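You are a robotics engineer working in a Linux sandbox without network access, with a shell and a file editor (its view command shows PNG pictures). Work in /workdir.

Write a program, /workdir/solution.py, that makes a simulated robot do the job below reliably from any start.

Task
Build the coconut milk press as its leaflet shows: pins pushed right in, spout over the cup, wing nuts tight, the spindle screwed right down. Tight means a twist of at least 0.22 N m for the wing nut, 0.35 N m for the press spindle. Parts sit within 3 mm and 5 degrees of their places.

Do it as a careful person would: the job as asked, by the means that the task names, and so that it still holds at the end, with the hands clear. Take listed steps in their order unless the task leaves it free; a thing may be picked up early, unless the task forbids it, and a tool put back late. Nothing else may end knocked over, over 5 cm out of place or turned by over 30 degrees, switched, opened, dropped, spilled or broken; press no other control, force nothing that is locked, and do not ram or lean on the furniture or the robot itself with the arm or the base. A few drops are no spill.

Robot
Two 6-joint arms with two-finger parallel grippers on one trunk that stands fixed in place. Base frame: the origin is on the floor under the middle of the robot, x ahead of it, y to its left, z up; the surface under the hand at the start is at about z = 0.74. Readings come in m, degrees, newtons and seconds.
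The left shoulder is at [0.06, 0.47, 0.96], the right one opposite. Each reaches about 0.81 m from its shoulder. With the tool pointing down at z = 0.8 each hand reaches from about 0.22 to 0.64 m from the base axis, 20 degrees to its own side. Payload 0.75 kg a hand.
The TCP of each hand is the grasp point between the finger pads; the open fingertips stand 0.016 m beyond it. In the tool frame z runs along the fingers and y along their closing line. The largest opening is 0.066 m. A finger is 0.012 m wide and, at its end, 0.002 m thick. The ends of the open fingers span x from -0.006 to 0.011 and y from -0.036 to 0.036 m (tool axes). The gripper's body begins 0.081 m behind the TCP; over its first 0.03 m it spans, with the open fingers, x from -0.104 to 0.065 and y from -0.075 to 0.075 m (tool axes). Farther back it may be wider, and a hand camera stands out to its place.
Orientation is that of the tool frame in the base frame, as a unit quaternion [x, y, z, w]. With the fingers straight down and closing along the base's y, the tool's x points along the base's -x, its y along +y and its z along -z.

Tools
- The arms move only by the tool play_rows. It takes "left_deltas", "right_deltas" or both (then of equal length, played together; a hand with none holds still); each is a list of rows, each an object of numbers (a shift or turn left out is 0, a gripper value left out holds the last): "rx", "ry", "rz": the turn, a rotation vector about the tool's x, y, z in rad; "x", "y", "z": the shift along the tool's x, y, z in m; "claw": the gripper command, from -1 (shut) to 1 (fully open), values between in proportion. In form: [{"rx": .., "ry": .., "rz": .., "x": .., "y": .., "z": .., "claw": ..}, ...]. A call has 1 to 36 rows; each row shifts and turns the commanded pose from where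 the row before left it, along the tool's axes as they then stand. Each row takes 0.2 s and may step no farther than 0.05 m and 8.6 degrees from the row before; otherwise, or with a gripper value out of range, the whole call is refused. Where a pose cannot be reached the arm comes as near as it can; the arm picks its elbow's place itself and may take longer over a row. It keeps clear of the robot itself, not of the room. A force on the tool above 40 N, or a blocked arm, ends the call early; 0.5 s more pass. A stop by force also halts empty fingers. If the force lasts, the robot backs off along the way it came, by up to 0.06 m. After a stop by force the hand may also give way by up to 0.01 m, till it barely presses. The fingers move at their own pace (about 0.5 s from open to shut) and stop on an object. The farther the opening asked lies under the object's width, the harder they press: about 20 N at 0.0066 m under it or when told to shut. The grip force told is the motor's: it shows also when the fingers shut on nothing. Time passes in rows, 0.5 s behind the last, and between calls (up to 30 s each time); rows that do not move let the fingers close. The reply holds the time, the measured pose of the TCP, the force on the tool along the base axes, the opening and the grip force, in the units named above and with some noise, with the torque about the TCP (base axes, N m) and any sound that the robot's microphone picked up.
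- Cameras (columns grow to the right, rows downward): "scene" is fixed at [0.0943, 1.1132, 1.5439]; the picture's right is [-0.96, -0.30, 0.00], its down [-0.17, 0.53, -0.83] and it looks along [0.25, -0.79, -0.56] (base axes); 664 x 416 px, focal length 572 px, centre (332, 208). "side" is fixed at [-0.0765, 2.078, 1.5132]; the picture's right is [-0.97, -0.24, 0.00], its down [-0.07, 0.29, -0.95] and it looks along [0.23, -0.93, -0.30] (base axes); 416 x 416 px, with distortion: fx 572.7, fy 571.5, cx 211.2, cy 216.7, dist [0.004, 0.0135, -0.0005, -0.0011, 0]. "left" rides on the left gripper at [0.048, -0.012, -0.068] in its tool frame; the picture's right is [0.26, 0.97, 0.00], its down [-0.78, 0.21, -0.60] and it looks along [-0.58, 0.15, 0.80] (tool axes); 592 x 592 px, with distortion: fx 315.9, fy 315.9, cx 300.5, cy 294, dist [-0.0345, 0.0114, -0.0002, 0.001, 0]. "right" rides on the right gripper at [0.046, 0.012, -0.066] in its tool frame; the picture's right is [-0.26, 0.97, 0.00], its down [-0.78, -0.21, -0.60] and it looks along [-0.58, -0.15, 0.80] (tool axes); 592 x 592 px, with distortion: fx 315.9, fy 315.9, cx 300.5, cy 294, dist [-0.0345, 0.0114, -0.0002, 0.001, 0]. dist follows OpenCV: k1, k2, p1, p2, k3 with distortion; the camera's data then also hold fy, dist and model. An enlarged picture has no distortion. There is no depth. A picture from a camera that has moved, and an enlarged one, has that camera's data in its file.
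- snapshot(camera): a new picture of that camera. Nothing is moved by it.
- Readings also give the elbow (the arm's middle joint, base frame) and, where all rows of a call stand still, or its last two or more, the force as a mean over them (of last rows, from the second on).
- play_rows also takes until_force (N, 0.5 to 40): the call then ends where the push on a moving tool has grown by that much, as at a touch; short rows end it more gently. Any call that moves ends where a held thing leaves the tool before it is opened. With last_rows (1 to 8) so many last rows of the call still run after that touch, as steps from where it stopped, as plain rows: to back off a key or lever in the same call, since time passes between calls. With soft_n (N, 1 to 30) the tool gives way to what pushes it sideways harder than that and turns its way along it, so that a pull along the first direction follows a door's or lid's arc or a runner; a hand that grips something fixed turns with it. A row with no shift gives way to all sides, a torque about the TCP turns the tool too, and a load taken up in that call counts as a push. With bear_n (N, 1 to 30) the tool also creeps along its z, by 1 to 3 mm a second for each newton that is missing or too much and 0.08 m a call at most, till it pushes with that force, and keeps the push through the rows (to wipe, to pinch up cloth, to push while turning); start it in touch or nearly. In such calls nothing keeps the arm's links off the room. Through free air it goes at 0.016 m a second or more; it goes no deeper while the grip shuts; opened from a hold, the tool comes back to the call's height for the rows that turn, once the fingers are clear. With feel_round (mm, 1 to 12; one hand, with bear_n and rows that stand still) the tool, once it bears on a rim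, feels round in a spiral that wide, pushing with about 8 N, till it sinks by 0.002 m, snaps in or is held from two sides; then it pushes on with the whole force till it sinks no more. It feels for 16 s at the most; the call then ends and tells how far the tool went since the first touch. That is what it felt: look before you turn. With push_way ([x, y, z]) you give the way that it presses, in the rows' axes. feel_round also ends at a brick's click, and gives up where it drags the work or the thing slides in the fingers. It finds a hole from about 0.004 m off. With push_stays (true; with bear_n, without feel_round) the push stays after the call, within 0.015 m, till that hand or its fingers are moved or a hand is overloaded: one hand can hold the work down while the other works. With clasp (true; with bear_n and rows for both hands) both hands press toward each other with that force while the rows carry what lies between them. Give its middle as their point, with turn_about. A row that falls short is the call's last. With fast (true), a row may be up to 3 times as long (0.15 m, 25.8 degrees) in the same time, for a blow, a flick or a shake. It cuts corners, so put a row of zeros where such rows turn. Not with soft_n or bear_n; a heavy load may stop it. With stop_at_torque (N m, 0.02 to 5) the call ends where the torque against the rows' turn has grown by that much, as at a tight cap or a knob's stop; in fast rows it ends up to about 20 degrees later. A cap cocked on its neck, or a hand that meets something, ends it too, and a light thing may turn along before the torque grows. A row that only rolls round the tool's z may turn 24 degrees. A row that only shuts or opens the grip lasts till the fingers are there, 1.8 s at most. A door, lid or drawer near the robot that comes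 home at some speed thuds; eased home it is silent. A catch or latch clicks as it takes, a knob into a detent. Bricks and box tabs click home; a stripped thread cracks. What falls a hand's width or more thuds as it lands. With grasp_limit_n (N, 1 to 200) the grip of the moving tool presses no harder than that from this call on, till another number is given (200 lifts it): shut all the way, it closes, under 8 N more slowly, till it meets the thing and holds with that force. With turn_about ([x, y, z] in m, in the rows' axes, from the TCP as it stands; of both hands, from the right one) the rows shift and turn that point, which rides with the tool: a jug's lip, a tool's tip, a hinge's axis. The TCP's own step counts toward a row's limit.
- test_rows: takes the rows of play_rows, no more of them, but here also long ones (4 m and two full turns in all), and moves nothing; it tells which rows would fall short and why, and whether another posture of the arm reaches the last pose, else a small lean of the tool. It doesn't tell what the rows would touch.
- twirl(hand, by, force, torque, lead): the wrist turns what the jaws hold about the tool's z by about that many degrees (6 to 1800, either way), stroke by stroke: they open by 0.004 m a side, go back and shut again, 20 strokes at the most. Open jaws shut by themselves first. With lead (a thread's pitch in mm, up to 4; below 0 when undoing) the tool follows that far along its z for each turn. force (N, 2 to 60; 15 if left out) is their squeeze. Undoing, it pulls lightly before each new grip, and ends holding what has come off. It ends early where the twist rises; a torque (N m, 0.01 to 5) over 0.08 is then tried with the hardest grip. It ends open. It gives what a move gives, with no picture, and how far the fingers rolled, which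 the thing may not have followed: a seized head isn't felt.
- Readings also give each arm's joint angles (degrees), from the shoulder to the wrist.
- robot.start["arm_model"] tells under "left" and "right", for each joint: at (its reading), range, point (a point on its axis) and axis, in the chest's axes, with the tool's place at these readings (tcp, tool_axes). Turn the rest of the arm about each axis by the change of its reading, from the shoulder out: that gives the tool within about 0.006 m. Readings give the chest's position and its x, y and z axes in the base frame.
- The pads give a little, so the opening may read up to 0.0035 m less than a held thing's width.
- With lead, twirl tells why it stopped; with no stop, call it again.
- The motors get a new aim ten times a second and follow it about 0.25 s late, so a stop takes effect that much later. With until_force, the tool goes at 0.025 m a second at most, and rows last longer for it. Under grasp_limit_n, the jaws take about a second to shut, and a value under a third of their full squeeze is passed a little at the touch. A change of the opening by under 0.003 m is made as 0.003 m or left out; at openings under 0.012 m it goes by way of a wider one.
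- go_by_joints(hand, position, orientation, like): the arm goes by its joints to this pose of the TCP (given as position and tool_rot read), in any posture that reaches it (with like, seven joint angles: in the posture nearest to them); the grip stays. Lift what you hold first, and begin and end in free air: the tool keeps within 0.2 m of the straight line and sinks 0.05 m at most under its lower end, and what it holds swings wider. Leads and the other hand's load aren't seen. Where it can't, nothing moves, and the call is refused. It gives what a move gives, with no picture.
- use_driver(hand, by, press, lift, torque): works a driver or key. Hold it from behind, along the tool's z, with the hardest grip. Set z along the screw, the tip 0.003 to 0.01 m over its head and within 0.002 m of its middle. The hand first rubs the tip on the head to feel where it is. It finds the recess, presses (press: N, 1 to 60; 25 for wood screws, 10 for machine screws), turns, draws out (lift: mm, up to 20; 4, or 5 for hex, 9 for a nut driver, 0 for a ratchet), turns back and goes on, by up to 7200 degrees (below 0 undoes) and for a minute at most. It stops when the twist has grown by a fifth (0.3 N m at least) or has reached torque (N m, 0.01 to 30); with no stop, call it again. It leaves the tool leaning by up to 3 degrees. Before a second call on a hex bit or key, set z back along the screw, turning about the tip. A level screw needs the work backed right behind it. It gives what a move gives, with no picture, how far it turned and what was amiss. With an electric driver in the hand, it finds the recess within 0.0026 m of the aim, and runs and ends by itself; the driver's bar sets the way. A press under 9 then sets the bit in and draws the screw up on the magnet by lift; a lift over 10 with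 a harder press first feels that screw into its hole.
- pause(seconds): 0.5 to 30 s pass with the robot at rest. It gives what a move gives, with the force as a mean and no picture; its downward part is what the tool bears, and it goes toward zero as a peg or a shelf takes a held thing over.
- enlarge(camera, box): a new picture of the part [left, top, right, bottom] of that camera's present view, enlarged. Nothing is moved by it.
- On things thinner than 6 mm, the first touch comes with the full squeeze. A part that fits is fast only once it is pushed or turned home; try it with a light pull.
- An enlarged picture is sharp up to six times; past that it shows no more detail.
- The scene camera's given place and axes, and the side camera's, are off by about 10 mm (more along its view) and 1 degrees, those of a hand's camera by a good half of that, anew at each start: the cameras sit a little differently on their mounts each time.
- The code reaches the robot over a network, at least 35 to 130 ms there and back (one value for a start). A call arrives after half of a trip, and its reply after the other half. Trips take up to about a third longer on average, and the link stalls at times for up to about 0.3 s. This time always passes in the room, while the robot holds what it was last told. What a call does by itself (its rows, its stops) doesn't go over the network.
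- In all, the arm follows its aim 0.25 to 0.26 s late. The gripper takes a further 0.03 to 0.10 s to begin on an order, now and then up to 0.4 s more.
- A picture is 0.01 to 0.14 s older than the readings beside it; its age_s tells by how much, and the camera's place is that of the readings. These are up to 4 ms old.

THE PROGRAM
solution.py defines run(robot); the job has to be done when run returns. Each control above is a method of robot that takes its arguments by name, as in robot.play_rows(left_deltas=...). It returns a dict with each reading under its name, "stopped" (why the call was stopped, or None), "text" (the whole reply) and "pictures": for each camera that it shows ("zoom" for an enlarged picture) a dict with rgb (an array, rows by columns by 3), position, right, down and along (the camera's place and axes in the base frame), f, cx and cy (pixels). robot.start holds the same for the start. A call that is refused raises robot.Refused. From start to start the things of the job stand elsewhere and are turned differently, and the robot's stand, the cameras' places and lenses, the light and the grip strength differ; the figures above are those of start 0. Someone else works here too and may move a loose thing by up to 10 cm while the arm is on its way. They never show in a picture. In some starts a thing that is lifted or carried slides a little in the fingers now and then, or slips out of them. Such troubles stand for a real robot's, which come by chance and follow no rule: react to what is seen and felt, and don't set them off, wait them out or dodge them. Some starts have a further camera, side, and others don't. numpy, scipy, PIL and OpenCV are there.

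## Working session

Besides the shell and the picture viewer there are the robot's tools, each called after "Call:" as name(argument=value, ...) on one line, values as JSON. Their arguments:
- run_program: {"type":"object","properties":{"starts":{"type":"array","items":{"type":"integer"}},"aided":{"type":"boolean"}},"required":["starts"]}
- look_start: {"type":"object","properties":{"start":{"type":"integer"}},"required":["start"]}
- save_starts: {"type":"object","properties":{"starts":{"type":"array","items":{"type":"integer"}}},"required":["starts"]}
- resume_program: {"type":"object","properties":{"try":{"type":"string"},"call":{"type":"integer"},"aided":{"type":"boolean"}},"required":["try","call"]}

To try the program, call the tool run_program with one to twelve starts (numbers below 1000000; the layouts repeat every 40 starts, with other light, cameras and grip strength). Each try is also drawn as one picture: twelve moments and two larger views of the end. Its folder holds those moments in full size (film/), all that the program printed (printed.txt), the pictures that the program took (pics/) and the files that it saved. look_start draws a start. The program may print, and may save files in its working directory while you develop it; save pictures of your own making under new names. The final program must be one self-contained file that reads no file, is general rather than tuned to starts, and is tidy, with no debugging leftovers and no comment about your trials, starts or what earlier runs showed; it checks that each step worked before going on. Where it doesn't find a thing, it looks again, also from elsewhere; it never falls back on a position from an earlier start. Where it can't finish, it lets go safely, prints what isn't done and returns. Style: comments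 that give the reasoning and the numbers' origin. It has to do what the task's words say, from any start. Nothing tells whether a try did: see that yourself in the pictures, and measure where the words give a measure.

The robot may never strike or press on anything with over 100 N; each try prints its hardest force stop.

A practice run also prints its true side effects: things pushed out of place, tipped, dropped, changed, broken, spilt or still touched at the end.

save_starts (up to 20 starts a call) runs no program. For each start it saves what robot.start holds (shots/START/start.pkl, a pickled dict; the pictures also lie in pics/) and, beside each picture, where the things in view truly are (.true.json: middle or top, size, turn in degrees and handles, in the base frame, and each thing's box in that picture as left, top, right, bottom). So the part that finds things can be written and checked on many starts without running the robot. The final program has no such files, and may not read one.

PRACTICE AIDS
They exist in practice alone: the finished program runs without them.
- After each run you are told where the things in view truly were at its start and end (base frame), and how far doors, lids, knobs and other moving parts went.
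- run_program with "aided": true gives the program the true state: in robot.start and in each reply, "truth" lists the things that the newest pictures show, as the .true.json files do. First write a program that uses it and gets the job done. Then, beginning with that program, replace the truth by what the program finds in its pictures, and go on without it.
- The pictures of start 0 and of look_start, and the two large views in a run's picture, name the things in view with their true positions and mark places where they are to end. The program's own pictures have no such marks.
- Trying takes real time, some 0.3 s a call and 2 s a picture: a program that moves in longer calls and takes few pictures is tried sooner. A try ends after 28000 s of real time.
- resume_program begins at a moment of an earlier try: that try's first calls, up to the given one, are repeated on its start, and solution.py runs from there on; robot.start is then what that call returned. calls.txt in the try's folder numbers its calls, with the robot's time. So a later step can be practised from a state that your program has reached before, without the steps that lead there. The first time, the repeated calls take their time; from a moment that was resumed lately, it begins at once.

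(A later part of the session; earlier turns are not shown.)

```bash
cd /workdir; cat src/00_head.py src/10_shape.py
```

```text
"""Build the coconut milk press with two soft-jointed arms and their hand cameras."""
import contextlib
import functools
import itertools
import time

import cv2
import numpy as np
from scipy.linalg import block_diag
from scipy.spatial import ConvexHull
from scipy.spatial.distance import cdist

DEG = np.pi / 180
MM = 1e-3
X, Y, Z = np.eye(3)
HANDS = ("left", "right")


# ---------------------------------------------------------------- geometry
# A pose is a 4 x 4 matrix. A small change of a pose is six numbers: a shift and a rotation
# vector, both along the axes of the frame that the pose is given in.

norm = np.linalg.norm


def unit(v):
    v = np.asarray(v, float)
    return v / np.maximum(norm(v, axis=-1, keepdims=True), 1e-12)


def cross(a, b):
    """Cross product along the last axis; several times quicker than numpy's on small arrays."""
    a, b = np.asarray(a, float), np.asarray(b, float)
    return a[..., [1, 2, 0]] * b[..., [2, 0, 1]] - a[..., [2, 0, 1]] * b[..., [1, 2, 0]]


def rot(v):
    """Matrix of a rotation vector."""
    return cv2.Rodrigues(np.array(v, float))[0]


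def rotvec(R):
    """Rotation vector of a matrix."""
    v = np.array([R[2, 1] - R[1, 2], R[0, 2] - R[2, 0], R[1, 0] - R[0, 1]]) / 2
    s, c = norm(v), (np.trace(R[:3, :3]) - 1) / 2
    if c < -0.99:
        return cv2.Rodrigues(np.array(R[:3, :3]))[0].ravel()
    return v * (np.arctan2(s, c) / s) if s > 1e-12 else v


def pose(R=None, p=(0, 0, 0)):
    T = np.eye(4)
    if R is not None:
        T[:3, :3] = R
    T[:3, 3] = p
    return T


def shift(x=0.0, y=0.0, z=0.0):
    return pose(None, (x, y, z))


def turn(axis, angle):
    return pose(rot(np.asarray(axis, float) * angle))


def inv(T):
    return pose(T[:3, :3].T, -T[:3, :3].T @ T[:3, 3])


def around(T, point, v):
    """One pose or many, turned by the rotation vector v about a point."""
    return pose(rot(v), point - rot(v) @ point) @ T


def carry(T, points):
    """Points taken out of the frame T."""
    return np.asarray(points, float) @ T[:3, :3].T + T[:3, 3]


def placed(T, balls):
    """Balls (x, y, z, radius) taken out of one frame T or many."""
    centres = balls[:, :3] @ np.swapaxes(T[..., :3, :3], -1, -2) + T[..., None, :3, 3]
    return np.concatenate([centres, np.broadcast_to(balls[:, 3:], centres.shape[:-1] + (1,))], -1)


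def moved(T, by):
    """One pose or many, shifted along the outer axes."""
    T = np.array(T)
    T[..., :3, 3] += by
    return T


def nudged(T, change, about=None):
    """T after a small change whose rotation is about a point (T's origin if none is given)."""
    about = T[:3, 3] if about is None else about
    R = rot(change[3:])
    return pose(R @ T[:3, :3], about + R @ (T[:3, 3] - about) + change[:3])


def change(A, B, point=(0, 0, 0)):
    """The small change that takes A to B, told at a point of the moving body."""
    return np.r_[carry(B, point) - carry(A, point), rotvec(B[:3, :3] @ A[:3, :3].T)]


def between(A, B, t):
    return nudged(A, change(A, B) * t)


def angle(a, b):
    return float(np.arctan2(norm(cross(a, b)), np.dot(a, b)))


def swing(a, b):
    """The shortest rotation that takes direction a to direction b."""
    return rot(unit(cross(a, b)) * angle(a, b))


def heading(v):
    return float(np.arctan2(v[1], v[0]))


def wrap(a, period=2 * np.pi):
    return (a + period / 2) % period - period / 2


def level(a):
    """The level unit vector with this heading."""
    return np.array([np.cos(a), np.sin(a), 0.0])


def frame(z, y, p=(0, 0, 0)):
    """The pose with this z axis whose y axis lies as near as it can to the given one."""
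    z = unit(z)
    x = unit(cross(y, z))
    return pose(np.column_stack([x, cross(z, x), z]), p)


def spread(shift_mm, turn_deg):
    """Covariance of a pose from standard deviations, one for all axes or one for each."""
    return np.diag(np.r_[np.ones(3) * shift_mm * MM, np.ones(3) * turn_deg * DEG] ** 2)


def lever(arm):
    """The matrix that tells a small change at a point so far from where it was told."""
    return np.block([[np.eye(3), cross(np.eye(3), arm).T], [np.zeros((3, 3)), np.eye(3)]])


def turned(cov, R):
    """A pose covariance taken out of the axes R."""
    M = np.kron(np.eye(2), R[:3, :3])
    return M @ cov @ M.T


# ---------------------------------------------------------------- shapes

class Shape:
    """A rigid thing, built in mm from convex blocks and round pieces (which may be bored).

    The solids tell what hides what and what would collide. The samples are points on the edges
    that a camera can see; one with a radius stands for the outline of a round piece or a rounded
    edge, which lies that far beside the sample, square to the line of sight.
    """

    def __init__(self, step=3.0):
        self.step = step
        self.blocks, self.rounds, self.samples, self.corners, self.paint = [], [], [], [], []

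    def line(self, a, b, F=np.eye(4), radius=0.0, blur=0.0):
        """A straight edge. blur (mm) is how loosely the picture's edge is tied to it."""
        a, b = carry(F, a), carry(F, b)
        n = max(1, round(norm(b - a) / self.step))
        for t in (np.arange(n) + 0.5) / n:
            self.samples.append([*(a + (b - a) * t), *unit(b - a), radius, blur])

    def outline(self, a, b, radius, F=np.eye(4), blur=0.0):
        for side in (1, -1):
            self.line(a, b, F, side * radius, blur)

    def circle(self, r, z, F=np.eye(4), blur=0.0, arc=(0, 360)):
        span = (arc[1] - arc[0]) * DEG
        n = max(8, round(r * span / self.step))
        for a in arc[0] * DEG + (np.arange(n) + 0.5) / n * span:
            self.samples.append([*carry(F, r * level(a) + z * Z), *(F[:3, :3] @ level(a + np.pi / 2)), 0, blur])

    def loop(self, polygon, z, F=np.eye(4), blur=0.0):
        for a, b in zip(polygon, np.roll(polygon, -1, 0)):
            self.line([*a, z], [*b, z], F, blur=blur)

    def hull(self, points, F=np.eye(4)):
        """A convex solid that has no edges of its own."""
        points = carry(F, points)
        self.blocks.append(np.unique(ConvexHull(points).equations.round(7), axis=0))
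        self.corners += list(points)

    def prism(self, polygon, z0, z1, F=np.eye(4), edges="tbs", blur=0.0):
        """edges names those that show: top, bottom, sides."""
        self.hull([[*p, z] for p in polygon for z in (z0, z1)], F)
        for letter, z in (("b", z0), ("t", z1)):
            if letter in edges:
                self.loop(polygon, z, F, blur)
        if "s" in edges:
            for p in polygon:
                self.line([*p, z0], [*p, z1], F, blur=blur)

    def round(self, r, z0, z1, F=np.eye(4), bore=0.0, edges="tbs", blur=0.0):
        """edges: top, bottom, sides, and T, B for the bore's top and bottom."""
        self.rounds.append([*carry(F, z0 * Z), *F[:3, 2], z1 - z0, r, bore])
        self.corners += [carry(F, r * level(a) + z * Z) for a in np.arange(16) * np.pi / 8 for z in (z0, z1)]
        for letter, radius, z in (("t", r, z1), ("b", r, z0), ("T", bore, z1), ("B", bore, z0)):
            if letter in edges:
                self.circle(radius, z, F, blur)
        if "s" in edges:
            self.outline(z0 * Z, z1 * Z, r, F, blur)

    def finish(self):
        """Pack everything into arrays, in metres."""
        s = np.array(self.samples).reshape(-1, 8)
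        self.points, self.tangents, self.radii, self.blur = s[:, :3] * MM, s[:, 3:6], s[:, 6] * MM, s[:, 7] * MM
        faces = max([len(b) for b in self.blocks], default=1)
        self.planes = np.array([np.resize(b, (faces, 4)) for b in self.blocks]).reshape(-1, faces, 4) * [1, 1, 1, MM]
        self.tubes = np.array(self.rounds).reshape(-1, 9) * [MM, MM, MM, 1, 1, 1, MM, MM, MM]
        self.corners = np.array(self.corners) * MM
        self.middle = (self.corners.min(0) + self.corners.max(0)) / 2
        self.size = norm(self.corners - self.middle, axis=1).max()
        return self

    def gap(self, points):
        """Distance of points from the solids, below zero inside; too small rather than too big."""
        best = np.full(len(points), np.inf)
        for planes in self.planes:
            best = np.minimum(best, (planes[:, :3] @ points.T + planes[:, 3:]).max(0))
        for t in self.tubes:
            d = points - t[:3]
            z = d @ t[3:6]
            r = np.sqrt(np.maximum(np.einsum("ij,ij->i", d, d) - z * z, 0))
            across = np.maximum(r - t[7], t[8] - r) if t[8] else r - t[7]
            best = np.minimum(best, np.maximum(across, np.maximum(-z, z - t[6])))
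        return best

    def hides(self, eye, points, grow=-0.15 * MM):
        """Which points are hidden from the eye. The solids are shrunk a little by default, so
        that they don't hide their own edges."""
        rays = points - eye
        hidden = np.zeros(len(points), bool)
        with np.errstate(all="ignore"):
            if len(self.planes):
                start = (self.planes[..., :3] @ eye + self.planes[..., 3] - grow)[..., None]
                rate = self.planes[..., :3] @ rays.T
                t = -start / rate
                enter = np.where(rate < 0, t, 0).max(1)
                leave = np.where(rate >= 0, t, 1).min(1)
                hidden |= (np.minimum(leave, 1) > np.maximum(enter, 0)).any(0)
            if len(self.tubes):
                d, axis = eye - self.tubes[:, :3], self.tubes[:, 3:6]
                length, r, bore = self.tubes[:, 6:].T[..., None]
                z, rate = (d * axis).sum(1, keepdims=True), axis @ rays.T
                a = (rays * rays).sum(1) - rate ** 2
                b = d @ rays.T - z * rate
                c = (d * d).sum(1, keepdims=True) - z * z
                t0, t1 = (-grow - z) / rate, (length + grow - z) / rate
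                half = np.sqrt(b * b - a * (c - (r + grow) ** 2))
                enter = np.maximum(np.maximum(np.minimum(t0, t1), (-b - half) / a), 0)
                leave = np.minimum(np.minimum(np.maximum(t0, t1), (-b + half) / a), 1)
                half = np.sqrt(b * b - a * (c - (bore - grow) ** 2))
                through = (bore > 0) & ((-b - half) / a <= enter) & ((-b + half) / a >= leave)
                hidden |= ((leave > enter) & ~through).any(0)
        return hidden

    def edges_from(self, eye):
        """The samples as seen from the eye, and which of them the shape itself leaves in view."""
        sight = eye - self.points
        sight -= self.tangents * (sight * self.tangents).sum(1, keepdims=True)
        far = np.maximum(norm(sight, axis=1, keepdims=True), 1e-6)
        r = self.radii[:, None]
        k = np.clip(r / far, -1, 1)
        points = self.points + r * (np.sqrt(1 - k * k) * cross(self.tangents, sight) + k * sight) / far
        return points, ~self.hides(eye, points)


def rectangle(x0, x1, y0, y1):
    return np.array([[x0, y0], [x1, y0], [x1, y1], [x0, y1]], float)


def square(half):
    return rectangle(-half, half, -half, half)


ALONG_X = turn(Y, np.pi / 2)     # frames whose z runs along the part's x or y
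ALONG_Y = turn(X, -np.pi / 2)
```

```bash
cd /workdir; cat src/20_fit.py src/30_parts.py
```

```text
# ---------------------------------------------------------------- fitting shapes to pictures

class View:
    """An undistorted picture with the camera's pose C, and the things that stand in its way."""

    BINS, SLIDE = 8, 48  # the coarse search: edge directions told apart, pixels of its widest shift

    def __init__(self, picture, C):
        self.rgb, self.C = picture["rgb"], C
        self.f, self.centre = picture["f"], np.array([picture["cx"], picture["cy"]]) - 0.5
        self.limit = np.array(self.rgb.shape[1::-1]) - 1
        self.blinds = []  # (shape, pose, margin)
        self.cache = {}

    @property
    def eye(self):
        return self.C[:3, 3]

    def project(self, points):
        p = (points - self.eye) @ self.C[:3, :3]
        depth = np.maximum(p[..., 2:], 1e-3)
        return self.centre + self.f * p[..., :2] / depth, depth[..., 0]

    def rays(self, uv):
        uv = np.asarray(uv, float)
        return np.concatenate([(uv - self.centre) / self.f, np.ones_like(uv[..., :1])], -1) @ self.C[:3, :3].T

    def on_level(self, uv, z):
        """Where the lines of sight through these pixels meet the height z."""
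        rays = self.rays(uv)
        return self.eye + rays * ((z - self.eye[2]) / np.minimum(rays[..., 2:], -1e-3))

    def sees(self, points, border=3, blinds=()):
        """Which points are in the picture and not hidden; with blinds None, nothing hides."""
        uv, _ = self.project(points)
        seen = ((uv > border) & (uv < self.limit - border)).all(1)
        if blinds is not None and seen.any():
            rays = unit(points[seen] - self.eye)
            axis = unit(rays.mean(0))
            wide = np.arccos(min((rays @ axis).min(), 1))
            for shape, T, margin in itertools.chain(self.blinds, blinds):
                toward = T[:3, :3] @ shape.middle + T[:3, 3] - self.eye
                far = norm(toward)
                if far < shape.size or np.arccos(min(toward @ axis / far, 1)) < wide + np.arcsin(shape.size / far):
                    back = inv(T)
                    seen[seen] = ~shape.hides(carry(back, self.eye), carry(back, points[seen]), margin)
        return seen

    def gradients(self, level=0):
        """Colour gradients of the picture halved so many times, and the size of their noise."""
        if level not in self.cache:
            image = self.rgb.astype(np.float32)
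            for _ in range(level):
                image = cv2.pyrDown(image)
            image = cv2.GaussianBlur(image, (0, 0), 0.6 if level else 0.9)
            gx, gy = (cv2.Sobel(image, cv2.CV_32F, *d, scale=1 / 8) for d in ((1, 0), (0, 1)))
            noise = np.median(norm(gx[::5, ::5], axis=2))
            self.cache[level] = gx, gy, max(float(noise), 0.4)
        return self.cache[level]

    def responses(self, level):
        """For each edge direction a map, 0 to 1, of how clearly such an edge lies near a pixel."""
        if ("responses", level) not in self.cache:
            gx, gy, noise = self.gradients(level)
            xx, xy, yy = (np.einsum("ijk,ijk->ij", a, b) for a, b in ((gx, gx), (gx, gy), (gy, gy)))
            power = np.sqrt((xx - yy) ** 2 + 4 * xy ** 2) + 1e-6
            strength = np.sqrt(power)
            # Dividing by the surroundings' strength thins wide edges and mutes busy textures.
            clear = power / (power + (2.5 * noise + 1) ** 2 + 0.7 * cv2.blur(strength, (7, 7)) ** 2)
            c, s = (xx - yy) / power, 2 * xy / power
            maps = []
            for a in np.arange(self.BINS) * 2 * np.pi / self.BINS:
                agree = np.maximum(c * np.float32(np.cos(a)) + s * np.float32(np.sin(a)), 0)
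                maps.append(cv2.dilate(clear * agree * agree, cv2.getStructuringElement(cv2.MORPH_CROSS, (3, 3))))
            pad = 2 * self.SLIDE + 2  # outside the picture nothing is known
            self.cache["responses", level] = np.pad(maps, ((0, 0), (pad, pad), (pad, pad)), constant_values=0.25)
        return self.cache["responses", level]

    def slide(self, uv, normals, level, half):
        """The mean response to these edge samples, shifted by up to half (x, y) pixels of a level."""
        windows = np.lib.stride_tricks.sliding_window_view(self.responses(level), tuple(2 * half[::-1] + 1), (1, 2))
        bins = np.round(np.arctan2(normals[:, 1], normals[:, 0]) / np.pi * self.BINS).astype(int) % self.BINS
        at = np.clip(np.round(uv / 2 ** level) + 2 * self.SLIDE + 2 - half, 0, np.array(windows.shape[2:0:-1]) - 1).astype(int)
        return windows[bins, at[:, 1], at[:, 0]].mean(0)

    def edges_across(self, uv, normals, reach, level=0):
        """Up to four edges that cross each search line: offsets (full-size pixels) and clearness."""
        gx, gy, noise = self.gradients(level)
        scale = 2 ** level
        steps = np.arange(-int(reach / scale) - 2, int(reach / scale) + 3, dtype=np.float32)
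        grid = (uv[:, None] / scale + steps[:, None] * normals[:, None]).astype(np.float32)
        nx, ny = normals.T.astype(np.float32)[..., None, None]
        across = along = 0
        for side in (-1.5, 0, 1.5):
            at = grid + np.float32(side) * np.concatenate([-ny, nx], 2)
            a, b = (cv2.remap(g, at, None, cv2.INTER_LINEAR) for g in (gx, gy))
            across, along = across + (a * nx + b * ny) / 3, along + (b * nx - a * ny) / 3
        g, slant = norm(across, axis=2), norm(along, axis=2)[:, 1:-1]
        before, here, after = g[:, :-2], g[:, 1:-1], g[:, 2:]
        peak = (here > before) & (here >= after) & (slant < 0.5 * here)
        clear = peak * here ** 2 / (here ** 2 + (3 * noise + 0.6) ** 2)
        offsets = steps[1:-1] + 0.5 * (after - before) / np.maximum(2 * here - before - after, 1e-6) * peak
        best = np.argsort(-clear, 1)[:, :4]
        return np.take_along_axis(offsets, best, 1) * scale, np.take_along_axis(clear, best, 1)


class Trace:
    """The edges of a shape at pose T as a view would show them."""

    def __init__(self, view, shape, T, blinds=(), most=500):
        points, seen = shape.edges_from(carry(inv(T), view.eye))
        points = carry(T, points)
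        whole = max(seen.sum(), 1)
        seen[seen] = view.sees(points[seen], blinds=blinds)
        self.share = seen.sum() / whole
        index = np.flatnonzero(seen)
        if len(index) > most:
            index = index[np.linspace(0, len(index) - 1, most).astype(int)]
        uv, depth = view.project(points[index])
        along = view.project(points[index] + 1e-4 * shape.tangents[index] @ T[:3, :3].T)[0] - uv
        # An edge that points at the camera has no direction in the picture.
        keep = norm(along, axis=1) * depth / view.f > 0.2e-4
        self.index, self.uv, self.depth = index[keep], uv[keep], depth[keep]
        self.points, self.normals = points[self.index], unit(along[keep] @ [[0, 1], [-1, 0]])
        self.blur = shape.blur[self.index] * view.f / self.depth
        # Pixels across the edge for each metre that the sample moves, then for each unit of pose.
        off_axis = ((self.uv - view.centre) * self.normals).sum(1) / view.f
        self.slope = np.column_stack([self.normals, -off_axis]) @ view.C[:3, :3].T * (view.f / self.depth)[:, None]
        self.J = np.hstack([self.slope, cross(self.points - carry(T, shape.middle), self.slope)])

    def __len__(self):
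        return len(self.index)


class Fit:
    """A pose with its covariance (about the shape's middle), and how well the picture bears it
    out: score is the share of the expected edges that were found, share the part that was in view."""

    def __init__(self, T, cov, score=0.0, share=0.0, surprise=0.0):
        self.T, self.cov, self.score, self.share, self.surprise = T, cov, score, share, surprise

    @property
    def merit(self):
        return self.score - 0.004 * self.surprise


def assign(offsets, clear, expected, width):
    """Each sample's likeliest edge offset, and the chance that it has found its edge at all."""
    w = clear * np.exp(-0.5 * ((offsets - expected[:, None]) / width[:, None]) ** 2)
    sharp = w ** 3 + 1e-30
    return (sharp * offsets).sum(1) / sharp.sum(1), w.max(1)


def refine(view, shape, T, prior, blinds=(), reach=6.0):
    """Pull the shape's edges onto the picture's, from T on, weighing them against the prior Fit."""
    firm = np.linalg.inv(prior.cov)
    reaches = [reach * 0.5 ** k for k in range(4) if reach * 0.5 ** k > 4] + [3.5, 2.5]
    for reach in reaches:
        trace = Trace(view, shape, T, blinds, 500 if reach < 3 else 250)
        if len(trace) < 12:
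            return Fit(prior.T, prior.cov)
        offsets, clear = view.edges_across(trace.uv, trace.normals, reach + 2, int(reach > 9))
        away = change(prior.T, T, shape.middle)
        step = np.zeros(6)
        for width in (0.6 * reach, 0.45 * reach, 0.35 * reach):
            width = np.hypot(width, trace.blur)
            target, found = assign(offsets, clear, trace.J @ step, width)
            # Neighbouring samples share their errors, so they count as at most 60 of their own.
            weight = found / width ** 2 * min(1, 60 / len(trace))
            information = firm + trace.J.T @ (trace.J * weight[:, None])
            step = np.linalg.solve(information, trace.J.T @ (weight * target) - firm @ away)
        T = nudged(T, step, carry(T, shape.middle))
    found = assign(offsets, clear, trace.J @ step, np.hypot(1.3, trace.blur))[1]
    away += step
    return Fit(T, np.linalg.inv(information), found.sum() / (len(trace) + 4), trace.share, away @ firm @ away)


def scan(view, shape, prior, blinds=(), tries=40, keep=3):
    """Coarse search: poses drawn from the prior are each slid over the picture.
    Gives the best few as (response, pose, pixels of the search grid)."""
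    trace = Trace(view, shape, prior.T, blinds, 120)
    if len(trace) < 12:
        return []
    middle = carry(prior.T, shape.middle)
    arms = trace.points - middle
    basis = np.eye(6) * 1e-5
    moves = (view.project(trace.points + basis[:, None, :3] + cross(basis[:, None, 3:], arms))[0] - trace.uv) / 1e-5
    slide = moves.mean(1).T
    slide_cov = slide @ prior.cov @ slide.T
    gain = prior.cov @ slide.T @ np.linalg.inv(slide_cov)
    draws = np.random.default_rng(0).standard_normal((tries, 6)) @ np.linalg.cholesky(prior.cov).T * 1.2
    draws[0] = 0
    draws -= draws @ slide.T @ gain.T  # what is left once the slide is taken out
    warps = np.einsum("kp,pnd->knd", draws, moves)
    width = 3 * np.sqrt(np.diag(slide_cov))
    level = int(np.clip(np.log2(max(np.sqrt((warps ** 2).mean()) / 2.5, width.max() / 24, 1)) + 0.5, 0, 3))
    scale = 2 ** level
    half = np.minimum(np.ceil(width / scale), view.SLIDE).astype(int)
    grid = np.stack(np.meshgrid(*(np.arange(-h, h + 1) for h in half)), -1) * scale
    far = np.einsum("ijd,de,ije->ij", grid, np.linalg.inv(slide_cov), grid)
    results = []
    for draw, warp in zip(draws, warps):
        response = view.slide(trace.uv + warp, trace.normals, level, half) - 0.004 * far
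        best = np.unravel_index(response.argmax(), response.shape)
        results.append((response[best], draw + gain @ grid[best], warp + grid[best]))
    results.sort(key=lambda r: -r[0])
    chosen = []
    for r in results:
        if len(chosen) < keep and all(np.abs(r[2] - c[2]).mean() > scale for c in chosen):
            chosen.append(r)
    return [(response, nudged(prior.T, step, middle), scale) for response, step, _ in chosen]


def locate(view, shape, priors, blinds=(), tries=40, keep=3):
    """The best fit of a shape in a view, starting from one or more prior Fits."""
    starts = [(*s, prior) for prior in priors for s in scan(view, shape, prior, blinds, tries, keep)]
    starts.sort(key=lambda s: -s[0])
    fits = [refine(view, shape, T, prior, blinds, 3.5 * scale + 1.5) for _, T, scale, prior in starts[:keep + len(priors) // 4]]
    return max(fits, key=lambda f: f.merit, default=Fit(priors[0].T, priors[0].cov))


# ---------------------------------------------------------------- the kit and the hand
# All sizes are in mm, measured by fitting these shapes to enlarged pictures of the real things.
# Each part's z points up in the finished press. The press's x points from the cup to the
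# pedestal, on whose axis its origin lies.

TABLE = 0.74          # height of the table, from the job's description
BOARD = 8 * MM        # thickness of the two boards that the parts are laid out on
PLATE, CUP_X, RECESS_Z, PAN_FLOOR = 12, -94, 47.3, 13
POST_Y, SOCKET_X, SOCKET_TOP, PIN_Z, SHOULDER_Z, STUD_TOP = 80, 16.3, 47.1, 28.2, 138, 166


def base_shape():
    s = Shape(3)
    s.prism(rectangle(-129.3, 65.3, -101.3, 101.3), 0.7, PLATE - 0.7, edges="")
    corners = rectangle(-127.5, 63.5, -99.5, 99.5)  # axes of the plate's rounded edges
    for a, b in zip(corners, np.roll(corners, -1, 0)):
        for z in (2.5, PLATE - 2.5):
            s.outline([*a, z], [*b, z], 2.5, blur=0.2)
    s.round(52, PLATE, RECESS_Z, edges="b", blur=0.3)
    s.round(52, RECESS_Z, 56, bore=30.5, edges="tTB")
    s.outline(PLATE * Z, 56 * Z, 52)
    s.round(32, PLATE, 16, shift(CUP_X), bore=29, edges="tT")
    for y in (POST_Y, -POST_Y):
        F = shift(0, y)
        s.prism(square(14.5), PLATE, SOCKET_TOP, F, edges="t")
        s.loop(square(10.3), SOCKET_TOP, F)
        s.prism(rectangle(-SOCKET_X, 20, -14.4, 14.4), PLATE, 41.2, F, edges="bs")
        for x in (-SOCKET_X, 20):
            s.line([x, -14.4, 41.2], [x, 14.4, 41.2], F)
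        s.circle(3.4, -SOCKET_X, shift(0, y, PIN_Z) @ ALONG_X)
    return s.finish()


def board_shape(holders):
    s = Shape(3)
    s.prism(rectangle(-150, 150, -125, 125), 0, 8, blur=0.3)
    if holders:
        for y in (85, 25):
            s.prism(square(15), 8, 24, shift(100, y))
            s.loop(square(10), 24, shift(100, y))
        s.round(18, 8, 50, shift(85, -60), bore=8.9, edges="tbsT")
    return s.finish()


def cup_shape():
    s = Shape(2)
    s.round(25, 0, 4, edges="b", blur=0.2)
    s.round(26, 4, 37, bore=25.3, edges="")
    s.round(27, 37, 38, bore=25.45, edges="tT")
    s.circle(23.55, 4)
    for z in range(1, 37, 3):  # the wall widens toward the rim
        s.outline(z * Z, (z + 3) * Z, 25 + 2 * (z + 1) / 38)
    return s.finish()


def pan_shape():
    s = Shape(3)
    s.round(30, 0, 9, edges="b", blur=0.3)
    s.round(60, 9, PAN_FLOOR, edges="")
    s.round(60, PAN_FLOOR, 30, bore=57, edges="")
    s.outline(9 * Z, 30 * Z, 60)
    for r, z in ((60, 30), (57, 30), (57, PAN_FLOOR), (60, 9)):
        s.circle(r, z, arc=(-167, 167))
    for side in (1, -1):  # the spout's two walls
        s.prism(rectangle(-86, -61, side * 8.3, side * 10.8), 9, 26.8, edges="")
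        for y, z in ((10.8, 26.8), (8.3, 26.8), (8.3, PAN_FLOOR), (10.8, 9)):
            s.line([-86, side * y, z], [-61, side * y, z])
        s.line([-86, side * 10.8, 9], [-86, side * 10.8, 26.8])
    s.line([-86, -8.3, PAN_FLOOR], [-86, 8.3, PAN_FLOOR])
    for a in (45, 135, 225, 315):  # the lugs that centre the basket
        s.prism(rectangle(43.6, 50.2, -4.2, 4.2), PAN_FLOOR, 19.5, turn(Z, a * DEG), edges="tb", blur=0.4)
    return s.finish()


def basket_shape():
    s = Shape(2.5)
    s.round(42.5, 0, 65, bore=40.6, edges="tTBbs")
    return s.finish()


def plunger_shape():
    s = Shape(2)
    s.round(39, 0, 7.2, edges="tbs")
    s.round(11, 7.2, 72.7)
    s.circle(10, 74)
    return s.finish()


def post_shape():
    s = Shape(2)
    s.prism(square(6), 0, 3, edges="")
    s.prism(square(8), 3, SHOULDER_Z)
    s.loop(square(8), 25.5)
    s.round(3.9, SHOULDER_Z, 164.8, edges="bs")
    s.circle(3, STUD_TOP)
    for x in (8, -8):
        s.circle(3.5, x, shift(0, 0, PIN_Z - PLATE) @ ALONG_X, blur=0.4)
    return s.finish()


def pin_shape():
    """The pin's z runs from its eight-sided head to its tip."""
    s = Shape(1)
    s.prism([7.75 * level((k + 0.5) * np.pi / 4)[:2] for k in range(8)], -19.4, 0, blur=0.1)
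    s.round(3, 0, 28.2, edges="s")
    s.circle(1.45, 31.2)
    s.corners.append(31.2 * Z)
    return s.finish()


def leaflet_shape():
    """A folded card that stands like a roof; its x points away from the reader."""
    s = Shape(8)
    s.hull([[x, y, z] for y in (-210, 210) for x, z in ((-96, 0), (96, 0), (42, 265))])
    corners = np.array([[-96, -210, 0], [-96, 210, 0], [42, 210, 265], [42, -210, 265]])
    for a, b in zip(corners, np.roll(corners, -1, 0)):
        s.line(a, b, blur=1)
    return s.finish()


def crosshead_shape():
    s = Shape(2.5)
    s.prism(rectangle(-17, 17, -96, 96), 0, 16)
    s.round(16, 16, 26, bore=9.9, edges="tbsT")
    for y in (POST_Y, -POST_Y):
        s.circle(4.6, 16, shift(0, y))
    return s.finish()


def nut_shape():
    s = Shape(1)
    s.round(9.05, 0, 13.3, bore=4.37, edges="tbsTB")
    wing = np.array([[8.9, 4.8], [18.75, 11.6], [20.85, 21.15], [14.25, 22.95], [8.8, 15.1]])
    for side in (1, -1):
        s.prism(wing * [side, 1], -1.96, 1.96, turn(X, np.pi / 2), edges="tb", blur=0.15)
    return s.finish()


def spindle_shape():
    s = Shape(1.5)
    s.round(7.9, 2, 40.4, edges="s", blur=0.3)
    s.circle(5.4, 0)
    s.corners.append(np.zeros(3))
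    s.round(12, 40.4, 86)
    bar = shift(0, 0, 77.1) @ ALONG_Y
    s.round(5, -30.7, 30.7, bar, edges="s")
    for F in (bar, bar @ turn(X, np.pi)):
        s.round(7.9, 32.2, 52.5, F, edges="sb")
        s.circle(5.9, 54.5, F, blur=0.3)
    return s.finish()


def finger_section(depth, width):
    """A finger's x range and y range (mm, tool axes) at this depth behind its tip."""
    inner = width / 2 + 0.1 * depth
    return -1.3 - 0.361 * depth, 8.95 + 0.188 * depth, inner, width / 2 + min(0.9 + 0.478 * depth, 25)


TIP = 16  # the fingertips' z in the tool frame, from the robot's description


@functools.cache
def fingers_shape(width):
    """Both fingers at an opening in whole mm, with the edges that show in their own camera."""
    s = Shape(1.5)
    for side in (1, -1):
        def corner(i, j, depth):
            section = finger_section(depth, width)
            return [section[i], side * section[j], TIP - depth]

        def window(slope, depth):  # the three-cornered hole, on the inner face
            return [2.5 + slope * (depth - 17.5), side * finger_section(depth, width)[2], TIP - depth]

        for depths in ((0, 50), (50, 82)):
            s.hull([corner(i, j, d) for i in (0, 1) for j in (2, 3) for d in depths])
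        s.round(10.7, width / 2 + 6, width / 2 + 25, shift(17, 0, -54) @ turn(X, -side * np.pi / 2), edges="")
        for i, j, depth in ((1, 3, 42), (0, 2, 60), (1, 2, 42), (0, 3, 50)):
            s.line(corner(i, j, 0), corner(i, j, depth))
        s.line(corner(0, 2, 0), corner(1, 2, 0))
        for slope, depth in ((0.19, 42), (-0.361, 60)):
            s.line(window(slope, 17.5), window(slope, depth))
    return s.finish()


def body_shape():
    """The gripper behind its fingers, and the wrist: rail, motor, camera, spare camera's case."""
    s = Shape()
    for x0, x1, y, z0, z1 in ((-25, 25, 75, -105, -81), (-32, 32, 32, -215, -81), (25, 68, 26, -100, -64),
                              (-104, -30, 25, -152, -102)):
        s.prism(rectangle(x0, x1, -y, y), z0, z1, edges="")
    return s.finish()


@functools.cache
def hand_balls(width):
    """Balls (x, y, z, radius; m) that fill the hand at an opening in whole mm."""
    balls = []
    for depth in (1, 3.5, 6.5, 10, 14, 19, 25, 32, 41, 52, 66, 80):
        x0, x1, inner, outer = finger_section(depth, width)
        r = (outer - inner) / 2
        for x in np.linspace(x0 + r, x1 - r + 7 * (depth > 60), 4 if depth < 12 else 3):
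            balls += [[x, side * (inner + r), TIP - depth, r] for side in (1, -1)]
    balls += [[x, y, -94, 15] for x in (-12, 12) for y in np.linspace(-63, 63, 7)]
    balls += [[0, 0, z, 36] for z in (-120, -145, -170, -200)]
    balls += [[54, y, -80, 17] for y in (-12, 12)] + [[35, 0, -95, 13]]
    balls += [[-78, 0, -127, 31], [-48, 0, -130, 24]]
    return np.array(balls) * MM


def part_balls(shape, most=110):
    """Balls that stand for a carried part."""
    balls = np.column_stack([shape.points, np.abs(shape.radii)])
    wide = balls[:, 3] > 12.5 * MM  # one ball would bulge far past the ends of a wide round piece
    rings = [np.array([*p + r * level(a), 0]) for *p, r in balls[wide] for a in np.arange(12) * np.pi / 6]
    balls = np.unique(np.vstack([balls[~wide], *rings]).round(4), axis=0)
    chosen, far = [0], norm(balls - balls[0], axis=1)
    while len(chosen) < most and far.max() > 2 * MM:
        chosen.append(far.argmax())
        far = np.minimum(far, norm(balls - balls[chosen[-1]], axis=1))
    return balls[chosen]


def box_shape(x0, x1, y0, y1, z0, z1):
    s = Shape()
    s.prism(rectangle(x0, x1, y0, y1), z0, z1, edges="")
    return s.finish()


BODY = body_shape()
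LINK = box_shape(-30, 30, -35, 35, 0, 300)
```

```bash
cd /workdir; cat src/40_arm.py src/45_things.py
```

```text
# ---------------------------------------------------------------- the arms
# Lengths and limits are those of robot.start["arm_model"]; its third joint is locked.

UPPER, ELBOW_SET, FORE, HAND = np.hypot(0.3, 0.06), np.arctan2(0.06, 0.3), 0.3, 0.1997
LOWEST = np.array([-175, -104, 2, -175, -105, -175]) * DEG
HIGHEST = np.array([175, 70, 178, 175, 126, 175]) * DEG
WIDEST = 0.066
# Friction, from hysteresis loops of these arms: degrees by which each joint trails its command,
# the same for each N m of its load, and degrees by which it hangs low for each N m.
LAG = np.array([0.23, 0.0, 0.0, 0.06, 0.06, 0.1])
LAG_BY_LOAD = np.array([0, 0.1, 0.105, 0, 0, 0])
DROOP = np.array([0, 0.165, 0.15, 0.5, 0.5, 0])
STIFFNESS = np.array([75, 265, 227, 32, 45, 10])  # N m / rad


def spin(a, i, j):
    """Rotation matrices that turn axis i toward axis j by the angles a."""
    R = np.zeros(np.shape(a) + (3, 3))
    R[..., 3 - i - j, 3 - i - j] = 1
    R[..., i, i] = R[..., j, j] = np.cos(a)
    R[..., j, i] = np.sin(a)
    R[..., i, j] = -R[..., j, i]
    return R


class Chain:
    """An arm at the joint angles q (one set or many): tool pose T, joint axes and points on them."""

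    def __init__(self, shoulder, q):
        q = np.moveaxis(np.asarray(q, float), -1, 0)
        waist = spin(q[0], 0, 1)
        fore = waist @ spin(q[1] + q[2], 2, 0)
        rolled = fore @ spin(q[3], 0, 1)
        R = rolled @ spin(q[4], 2, 0) @ spin(q[5], 0, 1)
        self.elbow = shoulder + UPPER * (waist @ spin(q[1] + ELBOW_SET, 2, 0))[..., 2]
        self.wrist = self.elbow + FORE * fore[..., 2]
        self.T = np.zeros(R.shape[:-2] + (4, 4))
        self.T[..., :3, :3], self.T[..., :3, 3], self.T[..., 3, 3] = R, self.wrist + HAND * R[..., 2], 1
        self.axes = np.stack([waist[..., 2], waist[..., 1], waist[..., 1], fore[..., 2], rolled[..., 1], R[..., 2]], -2)
        self.shoulder = shoulder + 0 * self.elbow
        self.points = np.stack([self.shoulder] * 2 + [self.elbow] + [self.wrist] * 3, -2)

    def jacobian(self, point):
        return np.vstack([cross(self.axes, point - self.points).T, self.axes.T])

    def load(self):
        """Gravity's torque on each joint (N m), from rough masses; it only scales fitted terms."""
        masses = ((0.8, (self.shoulder + self.elbow) / 2, 2), (0.75, (self.elbow + self.wrist) / 2, 4),
                  (0.85, self.wrist + 0.075 * self.axes[..., 5, :], 6))
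        return sum(9.81 * m * (cross(c[..., None, :] - self.points, -Z) * self.axes).sum(-1) * (np.arange(6) < n)
                   for m, c, n in masses)

    def balls(self):
        """Balls that fill the upper arm and the forearm."""
        t = np.linspace(0, 1, 7)[:, None]
        links = [a[..., None, :] * (1 - t) + b[..., None, :] * t
                 for a, b in ((self.shoulder, self.elbow), (self.elbow, self.wrist))]
        centres = np.concatenate([links[0][..., 3:6, :], links[1]], -2)
        return np.concatenate([centres, np.full(centres.shape[:-1] + (1,), 0.042)], -1)


def joints_for(shoulder, T):
    """Joint angles for tool poses, NaN out of reach. The wrist is always bent the same way, so that
    no move has to pass through a straight wrist."""
    w = T[..., :3, 3] - HAND * T[..., :3, 2] - shoulder
    with np.errstate(invalid="ignore"):
        bend = np.arccos(((w * w).sum(-1) - UPPER ** 2 - FORE ** 2) / (2 * UPPER * FORE))
    waist = np.arctan2(w[..., 1], w[..., 0])
    lean = (np.arctan2(np.hypot(w[..., 0], w[..., 1]), w[..., 2])
            - np.arctan2(FORE * np.sin(bend), UPPER + FORE * np.cos(bend)))
    M = np.swapaxes(spin(waist, 0, 1) @ spin(lean + bend, 2, 0), -1, -2) @ T[..., :3, :3]
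    return np.stack([waist, lean - ELBOW_SET, bend + ELBOW_SET, np.arctan2(M[..., 1, 2], M[..., 0, 2]),
                     np.arccos(np.clip(M[..., 2, 2], -1, 1)), np.arctan2(M[..., 2, 1], -M[..., 2, 0])], -1)


def strain(q):
    """How awkward a posture is: 0 when easy, infinite when out of bounds. Near a stretched elbow
    or a straight wrist a small move of the tool takes a large one of the joints."""
    def nearing(room, hard, soft):
        with np.errstate(invalid="ignore"):
            return np.where(room > hard * DEG, np.clip((soft * DEG - room) / ((soft - hard) * DEG), 0, 1) ** 2, np.inf)

    # Seen from the wrist, the case on the gripper's back stands 47 degrees off the tool's axis.
    case_to_forearm = np.arccos(-0.731 * np.sin(q[..., 4]) * np.cos(q[..., 5]) - 0.682 * np.cos(q[..., 4]))
    return (nearing(np.minimum(q - LOWEST, HIGHEST - q).min(-1), 3, 16) + 2 * nearing(q[..., 2] - ELBOW_SET, 14, 50)
            + 2 * nearing(q[..., 4], 8, 32) + nearing(case_to_forearm, 36, 50))


def told_place(picture):
    """A camera's pose as the robot tells it."""
    axes = np.column_stack([picture[k] for k in ("right", "down", "along")])
    return pose(rot(cv2.Rodrigues(axes)[0]), picture["position"])


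class Trouble(Exception):
    """A step went wrong; the text says what was seen or felt."""


class Arm:
    """One arm: what its motors read, where it truly is, and how to get it somewhere exactly.

    Callers deal in true poses. The motors' readings q differ from the true joint angles by
    offsets and sag, which are calibrated from pictures. The command (aim) in turn has to lead the
    readings by each joint's friction, and by a remainder (trim) that is learnt along the way.
    """

    def __init__(self, rig, name):
        self.rig, self.name = rig, name
        self.side = 1 if name == "left" else -1
        self.shoulder = np.array([0.06, 0.47 * self.side, 0.96])
        self.offsets, self.sag = np.zeros(6), np.zeros(6)
        self.trim, self.sense = np.zeros(6), np.zeros(6)
        self.adrift = True  # its command isn't known exactly
        self.held = self.bite = self.tried = None  # what it holds and how; the kind and bite last tried
        start = rig.robot.start
        self.read(start)
        self.aim = self.q.copy()
        self.lens = start["pictures"][name]
        self.told_mount = self.mount = self.first_mount = inv(self.T) @ told_place(self.lens)

    def read(self, reply):
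        a = np.array(reply[f"{self.name}_joint angles"])[[0, 1, 3, 4, 5, 6]] * DEG
        q = a * [-self.side, 1, 1, -self.side, 1, -self.side]
        # The angles come rounded to 0.1 degrees; the position is finer and makes up for that.
        chain = Chain(self.shoulder, q)
        J = chain.jacobian(chain.T[:3, 3])[:3]
        self.q = q + J.T @ np.linalg.solve(J @ J.T + 0.01 * np.eye(3), reply[f"{self.name}_position"] - chain.T[:3, 3])
        self.force = np.array(reply.get(f"{self.name}_mean force", reply[f"{self.name}_contact_force"]))
        self.moment = np.array(reply[f"{self.name}_moment"])
        self.width = reply[f"{self.name}_grip_width"]

    def errors(self, q):
        return self.offsets + self.sag * Chain(self.shoulder, q).load()

    def chain(self, q=None):
        q = self.q if q is None else q
        return Chain(self.shoulder, q + self.errors(q))

    @property
    def T(self):
        return self.chain().T

    @property
    def opening(self):
        """The grip's width in whole mm."""
        return int(np.clip(round(self.width / MM), 0, WIDEST / MM))

    def posture(self, T, rough=False):
        """Readings that would put the tool at these true poses."""
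        q = joints_for(self.shoulder, np.asarray(T))
        return q - (self.offsets if rough else self.errors(q - self.offsets))

    def balls(self, q=None, opening=None):
        """Balls that fill the arm, the hand and what it holds, in one posture or many."""
        chain = self.chain(q)
        balls = [chain.balls(), placed(chain.T, hand_balls(self.opening if opening is None else opening))]
        if self.held:
            balls.append(placed(chain.T @ self.held.local, self.held.kind.balls))
        return np.concatenate(balls, -2)

    def blinds(self, q=None):
        """The solids of the arm, as they stand in a camera's way: the fingers first."""
        chain = self.chain(q)
        links = ((chain.shoulder, chain.elbow), (chain.elbow, chain.wrist))
        return ([(fingers_shape(self.opening), chain.T, 0.7 * MM), (BODY, chain.T, 0)]
                + [(LINK, frame(b - a, chain.axes[1], a), 0) for a, b in links])

    def rows(self, aims):
        """Rows through these commands, split where a step is too long for one row."""
        rows = []
        for aim in aims:
            for n in range(1, 200):
                T = Chain(self.shoulder, np.linspace(self.aim, aim, n + 1)).T
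                steps = [np.r_[D[:3, 3], rotvec(D)] for D in (inv(a) @ b for a, b in zip(T, T[1:]))]
                if all(norm(s[:3]) < 0.049 and norm(s[3:]) < 8.5 * DEG for s in steps):
                    break
            rows += [dict(zip(("x", "y", "z", "rx", "ry", "rz"), map(float, s))) for s in steps]
            self.aim = aim
        return rows

    def roll(self, to, step=23 * DEG):
        """Rows that turn the last joint alone; those may be three times as long as others."""
        by, n = to - self.aim[5], int(abs(to - self.aim[5]) / step) + 1
        self.aim = np.r_[self.aim[:5], to]
        return [{"rz": float(by / n)}] * n

    def play(self, rows, **options):
        for i in range(0, len(rows), 36):
            reply = self.rig.call("play_rows", **{f"{self.name}_deltas": rows[i:i + 36]}, **options)
            if reply["stopped"]:
                self.aim, self.sense, self.adrift = self.q.copy(), np.zeros(6), True
                raise Trouble(f"the {self.name} arm stopped: {reply['stopped']}")

    def take_aim(self):
        """In free air, tell the arm a command outright, so that its command is known again."""
        aim = self.lead(self.q[None])[0]
        T = Chain(self.shoulder, aim).T
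        v = rotvec(T)
        self.rig.call("go_by_joints", hand=self.name, position=T[:3, 3].tolist(),
                      orientation=[*(unit(v) * np.sin(norm(v) / 2)).tolist(), float(np.cos(norm(v) / 2))])
        self.aim, self.adrift = aim, False

    def lead(self, path, share=0.8):
        """Commands that draw the joints along a path of readings. A little less than the whole
        friction is allowed for: falling short is easier to mend than overshooting."""
        load = Chain(self.shoulder, path).load()
        aims, before = [], self.q
        for q, lag, droop in zip(path, (LAG + LAG_BY_LOAD * np.abs(load)) * DEG, DROOP * load * DEG):
            self.sense = np.clip(self.sense + (q - before) / (0.05 * DEG), -1, 1)
            aims.append(q + self.trim - droop + share * self.sense * lag)
            before = q
        return aims

    def paced(self, path, step):
        """Points on a finely given path of readings, at most so far apart, easing in and out."""
        if not np.isfinite(path).all() or (path < LOWEST).any() or (path > HIGHEST).any():
            raise Trouble(f"a move is out of the {self.name} arm's reach")
        T = Chain(self.shoulder, path).T
        turns = np.arccos(np.clip((np.einsum("nij,nij->n", T[1:, :3, :3], T[:-1, :3, :3]) - 1) / 2, -1, 1))
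        effort = np.max([norm(np.diff(T[:, :3, 3], axis=0), axis=1) / step, turns / (7.5 * DEG),
                         np.abs(np.diff(path, axis=0)).max(1) / (12 * DEG)], 0)
        along = np.r_[0, np.cumsum(effort + 1e-9)]
        n = int(np.ceil(along[-1] + (along[-1] > 1.5)))
        pace = np.minimum(np.minimum(np.arange(n), np.arange(n)[::-1]) + 0.5, 1)
        marks = np.cumsum(pace) / pace.sum() * along[-1]
        return np.column_stack([np.interp(marks, along, q) for q in path.T])

    def run(self, *paths, step=0.035):
        """Go along finely given paths of readings, slowing down between them."""
        self.play(self.rows(self.lead(np.vstack([self.paced(path, step) for path in paths]))))

    def line(self, T, step=0.02, about=(0, 0, 0)):
        """Move straight to a true pose; the tool's point 'about' keeps to the line."""
        A, B = self.T @ shift(*about), T @ shift(*about)
        way = change(A, B)
        n = int(norm(way[:3]) / 0.005 + norm(way[3:]) / (3 * DEG)) + 1
        poses = [nudged(A, way * k / n) @ shift(*-np.array(about)) for k in range(n + 1)]
        self.run(np.unwrap(self.posture(poses), axis=0), step=step)

    def trace(self, poses, **options):
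        """One row for each of these true poses."""
        path = np.unwrap(self.posture(poses), axis=0)
        if not np.isfinite(path).all():
            raise Trouble(f"a move is out of the {self.name} arm's reach")
        self.play(self.rows(self.lead(path)), **options)

    def press(self, poses, forces, about=(0, 0, 0), **options):
        """One row for each of these true poses, with the tool's point 'about' pushing with a force.
        The joints differ tenfold in stiffness, so each is led by just what its share of the load bends it."""
        path = np.unwrap(self.posture(poses), axis=0)
        if not np.isfinite(path).all():
            raise Trouble(f"a move is out of the {self.name} arm's reach")
        bends = [force @ self.chain(q).jacobian(carry(T, about))[:3] / STIFFNESS for q, T, force in zip(path, poses, forces)]
        self.play(self.rows(np.array(self.lead(path)) + bends), **options)

    def relax(self):
        """Take the push off what the tool is touching: command it to where it is."""
        self.sense = np.zeros(6)
        self.play(self.rows(self.lead(self.q[None])))

    def settle(self, T, about=(0, 0, 0), within=0.6 * MM, slack=None, tries=8):
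        """In free air, creep on till the tool's point 'about' is where T puts it. An error along
        the direction 'slack' counts little. Gives the error that is left."""
        goal = self.posture(T)
        for k in range(tries + 1):
            miss = change(self.T, T, about)
            if slack is not None:
                miss[:3] -= 0.7 * slack * (miss[:3] @ slack)
            left = max(norm(miss[:3]), 0.05 * norm(miss[3:]))
            if left < within * (1 + k / tries) or k == tries or not np.isfinite(goal).all():
                return left
            error, sense = goal - self.q, self.sense
            self.trim += 0.6 * np.clip(error * (error * sense > 0), -DEG, DEG)
            aim = self.lead(goal[None])[0]
            # The robot passes over very small changes of a command; a little roll makes it attend.
            roll = np.eye(6)[5] * 2 * DEG
            self.play(self.rows([aim + roll, aim - roll, aim]))

    def grip(self, width, **options):
        self.play([{"claw": float(np.clip(2 * width / WIDEST - 1, -1, 1))}], **options)


# ---------------------------------------------------------------- kinds of things, and things

PAD_X = 3.8  # the middle of a fingertip along the tool's x, mm


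class Bite:
    """A way to hold a part: the tool's pose G in the part's frame, the point between the pads,
    the part's width there and the opening to come with (mm), and a penalty for weak holds."""

    def __init__(self, G, centre, width, opening, penalty):
        self.G, self.centre, self.width, self.opening, self.penalty = G, centre, width, opening, penalty


class Kind:
    """A sort of thing. It looks the same after each of so many turns about its z; weight is the
    height of its centre of mass (mm), squeeze the limit of the grip on it (N). One that 'stands'
    is upright unless it has fallen. The points 'paint' (mm) lie in its part of that colour. Bright
    steel mirrors the table and shows only some of its edges: that share is its clarity. play is
    how loosely it sits in the press (mm, degrees)."""

    def __init__(self, name, shape, turns=1, weight=0, count=1, stands=True, squeeze=200, colour=None, paint=(),
                 clarity=1.0, play=(0.8, 0.5)):
        self.name, self.shape, self.count, self.stands, self.squeeze = name, shape, count, stands, squeeze
        self.colour, self.paint, self.clarity, self.play = colour, np.array(paint) * MM, clarity, play
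        self.weight = weight * MM * Z
        self.symmetries = np.array([turn(Z, 2 * np.pi * k / turns) for k in range(turns)])
        self.balls = part_balls(shape) if len(shape.points) else None
        self.bites = []

    def bite(self, centre, closing, width, depth, room=6, penalty=0.0):
        """Allow all directions of the fingers round a closing line that let them come straight in,
        with so much room at each side, till their tips are 'depth' past the centre."""
        centre, closing = np.array(centre) * MM, unit(closing)
        opening = int(min(width + 2 * room, WIDEST / MM))
        first = unit(cross(closing, X)) if abs(closing[2]) > 0.9 else -Z
        for a, side in itertools.product(np.arange(0, 360, 10) * DEG, (1, -1)):
            G = frame(rot(closing * a) @ first, side * closing, centre) @ shift(-PAD_X * MM, 0, (depth - TIP) * MM)
            way_in = np.array([G @ shift(z=-back * MM) for back in (0, 6, 12, 20, 30)])
            coming = placed(way_in, hand_balls(opening)).reshape(-1, 4)
            shut = placed(G, hand_balls(int(np.ceil(width))))
            gaps = [(self.shape.gap(balls[:, :3]) - balls[:, 3]).min() for balls in (coming, shut)]
            lenses = self.shape.gap(carry(G, np.array([[47, y, -67] for y in (-12, 12)]) * MM)).min()
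            if gaps[0] > 2.5 * MM and gaps[1] > -1.2 * MM and lenses > 32 * MM:  # nearer things blind the camera
                self.bites.append(Bite(G, centre, width, opening, penalty))
        return self

    def rests(self):
        """The poses in which it stays on a level top at z = 0, upright first if that is one."""
        hull, rests = ConvexHull(self.shape.corners), []
        for plane in sorted(hull.equations, key=lambda p: p[2]):
            down = plane[:3]
            foot = self.weight - (down @ self.weight + plane[3]) * down
            stands = (hull.equations @ [*foot, 1]).max() < 0.02 * MM
            if stands and all((self.symmetries[:, :3, :3] @ -R[2, :3] @ down).max() < np.cos(12 * DEG) for R in rests):
                R = swing(down, -Z) if down[2] < 0.999 else rot(np.pi * X)
                rests.append(pose(R, -R @ foot))
        return rests


ROUND = 24  # a round part is tried at so many turns

BASE = Kind("base", base_shape())
for _a in np.arange(0, 360, 30) * DEG:
    BASE.bite(41.2 * level(_a) + 53 * Z, level(_a), 21.5, 3)
for _y in (POST_Y, -POST_Y):
    BASE.bite((1.85, _y, 34), X, 36.3, 7)
FRAME_BOARD = Kind("frame board", board_shape(True))
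BASKET_BOARD = Kind("basket board", board_shape(False), 2)
LEAFLET = Kind("leaflet", leaflet_shape())
# The cup is thin plastic, so it gets less than half of the full squeeze.
CUP = Kind("cup", cup_shape(), ROUND, 15, squeeze=8).bite((0, 0, 26), Y, 53, 9)
PAN = Kind("pan", pan_shape(), 1, 12, play=(0.6, (0.4, 0.4, 2)))
for _a in np.arange(-150, 151, 15) * DEG:
    PAN.bite(58.5 * level(_a) + 24 * Z, level(_a), 3, 7, room=5)
BASKET = Kind("basket", basket_shape(), ROUND, 32).bite((0, 41.5, 54), Y, 2, 10, room=8)
PLUNGER = Kind("plunger", plunger_shape(), ROUND, 20).bite((0, 0, 60), Y, 22, 10)
POST = Kind("post", post_shape(), 2, 75, 2, clarity=0.9, play=((1, 1, 0.4), (1, 1, 1.5)))
for _closing in (X, Y):  # the lower the hold, the less a knock on the foot swings the post
    POST.bite((0, 0, 85), _closing, 16, 9).bite((0, 0, 115), _closing, 16, 9, penalty=0.4)
PIN = Kind("pin", pin_shape(), 8, -6, 2, False, colour="brass", paint=[(0, 0, z) for z in (-16, -12, -8, -4)])
PIN.bite((0, 0, -13), Y, 14.3, 3)
CROSSHEAD = Kind("crosshead", crosshead_shape(), 2, 9, colour="red",
                 paint=[(x, y, 12) for x in (-8, 8) for y in (-90, -65, -40, 40, 65, 90)], play=((2, 2, 0.5), (0.3, 0.3, 1.2)))
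CROSSHEAD.bite((0, 0, 9), X, 34, 5)
NUT = Kind("wing nut", nut_shape(), 2, 9, 2, False, colour="brass",
           paint=[(s * x, s * y, z) for s in (1, -1) for x, y, z in ((14, 0, 15), (6.5, 0, 6), (0, 6.5, 6))])
NUT.bite((0, 0, 7.5), Y, 17.8, 4, room=5).bite((0, 0, 19), X, 41.5, 4)
SPINDLE = Kind("spindle", spindle_shape(), 2, 58, stands=False, clarity=0.78)
SPINDLE.bite((0, 0, 50), Y, 24, 6).bite((0, 0, 60), X, 24, 8)
FIXTURES = (FRAME_BOARD, BASKET_BOARD, LEAFLET)
PARTS = (PAN, CROSSHEAD, POST, BASKET, PLUNGER, CUP, SPINDLE, PIN, NUT)
# The level tops that parts can lie on: two corners and the height.
TOPS = {kind: (np.array([-0.15, -0.125]), np.array([0.15, 0.125]), BOARD) for kind in (FRAME_BOARD, BASKET_BOARD)}
TOPS[BASE] = np.array([-0.129, -0.101]), np.array([0.065, 0.101]), PLATE * MM
# Where parts may stand in the frame board's holders.
HOLDERS = {POST: [[shift(100 * MM, y * MM, BOARD)] for y in (85, 25)],
           SPINDLE: [[shift(85 * MM, -60 * MM, 9.6 * MM) @ turn(Z, a * DEG) for a in range(0, 180, 12)]]}


class Thing:
    """A thing in the room. Its pose 'local' is relative to its anchor: the arm that holds it, the
    thing that it sits in, or none."""

    def __init__(self, kind, T):
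        self.kind, self.shape, self.name = kind, kind.shape, kind.name
        self.anchor, self.local = None, T
        self.seat = None  # the name of its place in the press, once it is there

    @property
    def T(self):
        return self.local if self.anchor is None else self.anchor.T @ self.local

    @T.setter
    def T(self, T):
        self.local = T if self.anchor is None else inv(self.anchor.T) @ T

    @property
    def middle(self):
        return carry(self.T, self.shape.middle)

    def attach(self, anchor):
        T = self.T
        self.anchor = anchor
        self.T = T


class Lost(Trouble):
    """A thing isn't where it was thought to be."""

    def __init__(self, thing):
        super().__init__(f"the {thing.name} isn't where it was seen")
        self.thing = thing


def obstacle(name, *box):
    """A box (mm, base frame) to keep out of."""
    return Thing(Kind(name, box_shape(*box)), np.eye(4))
```

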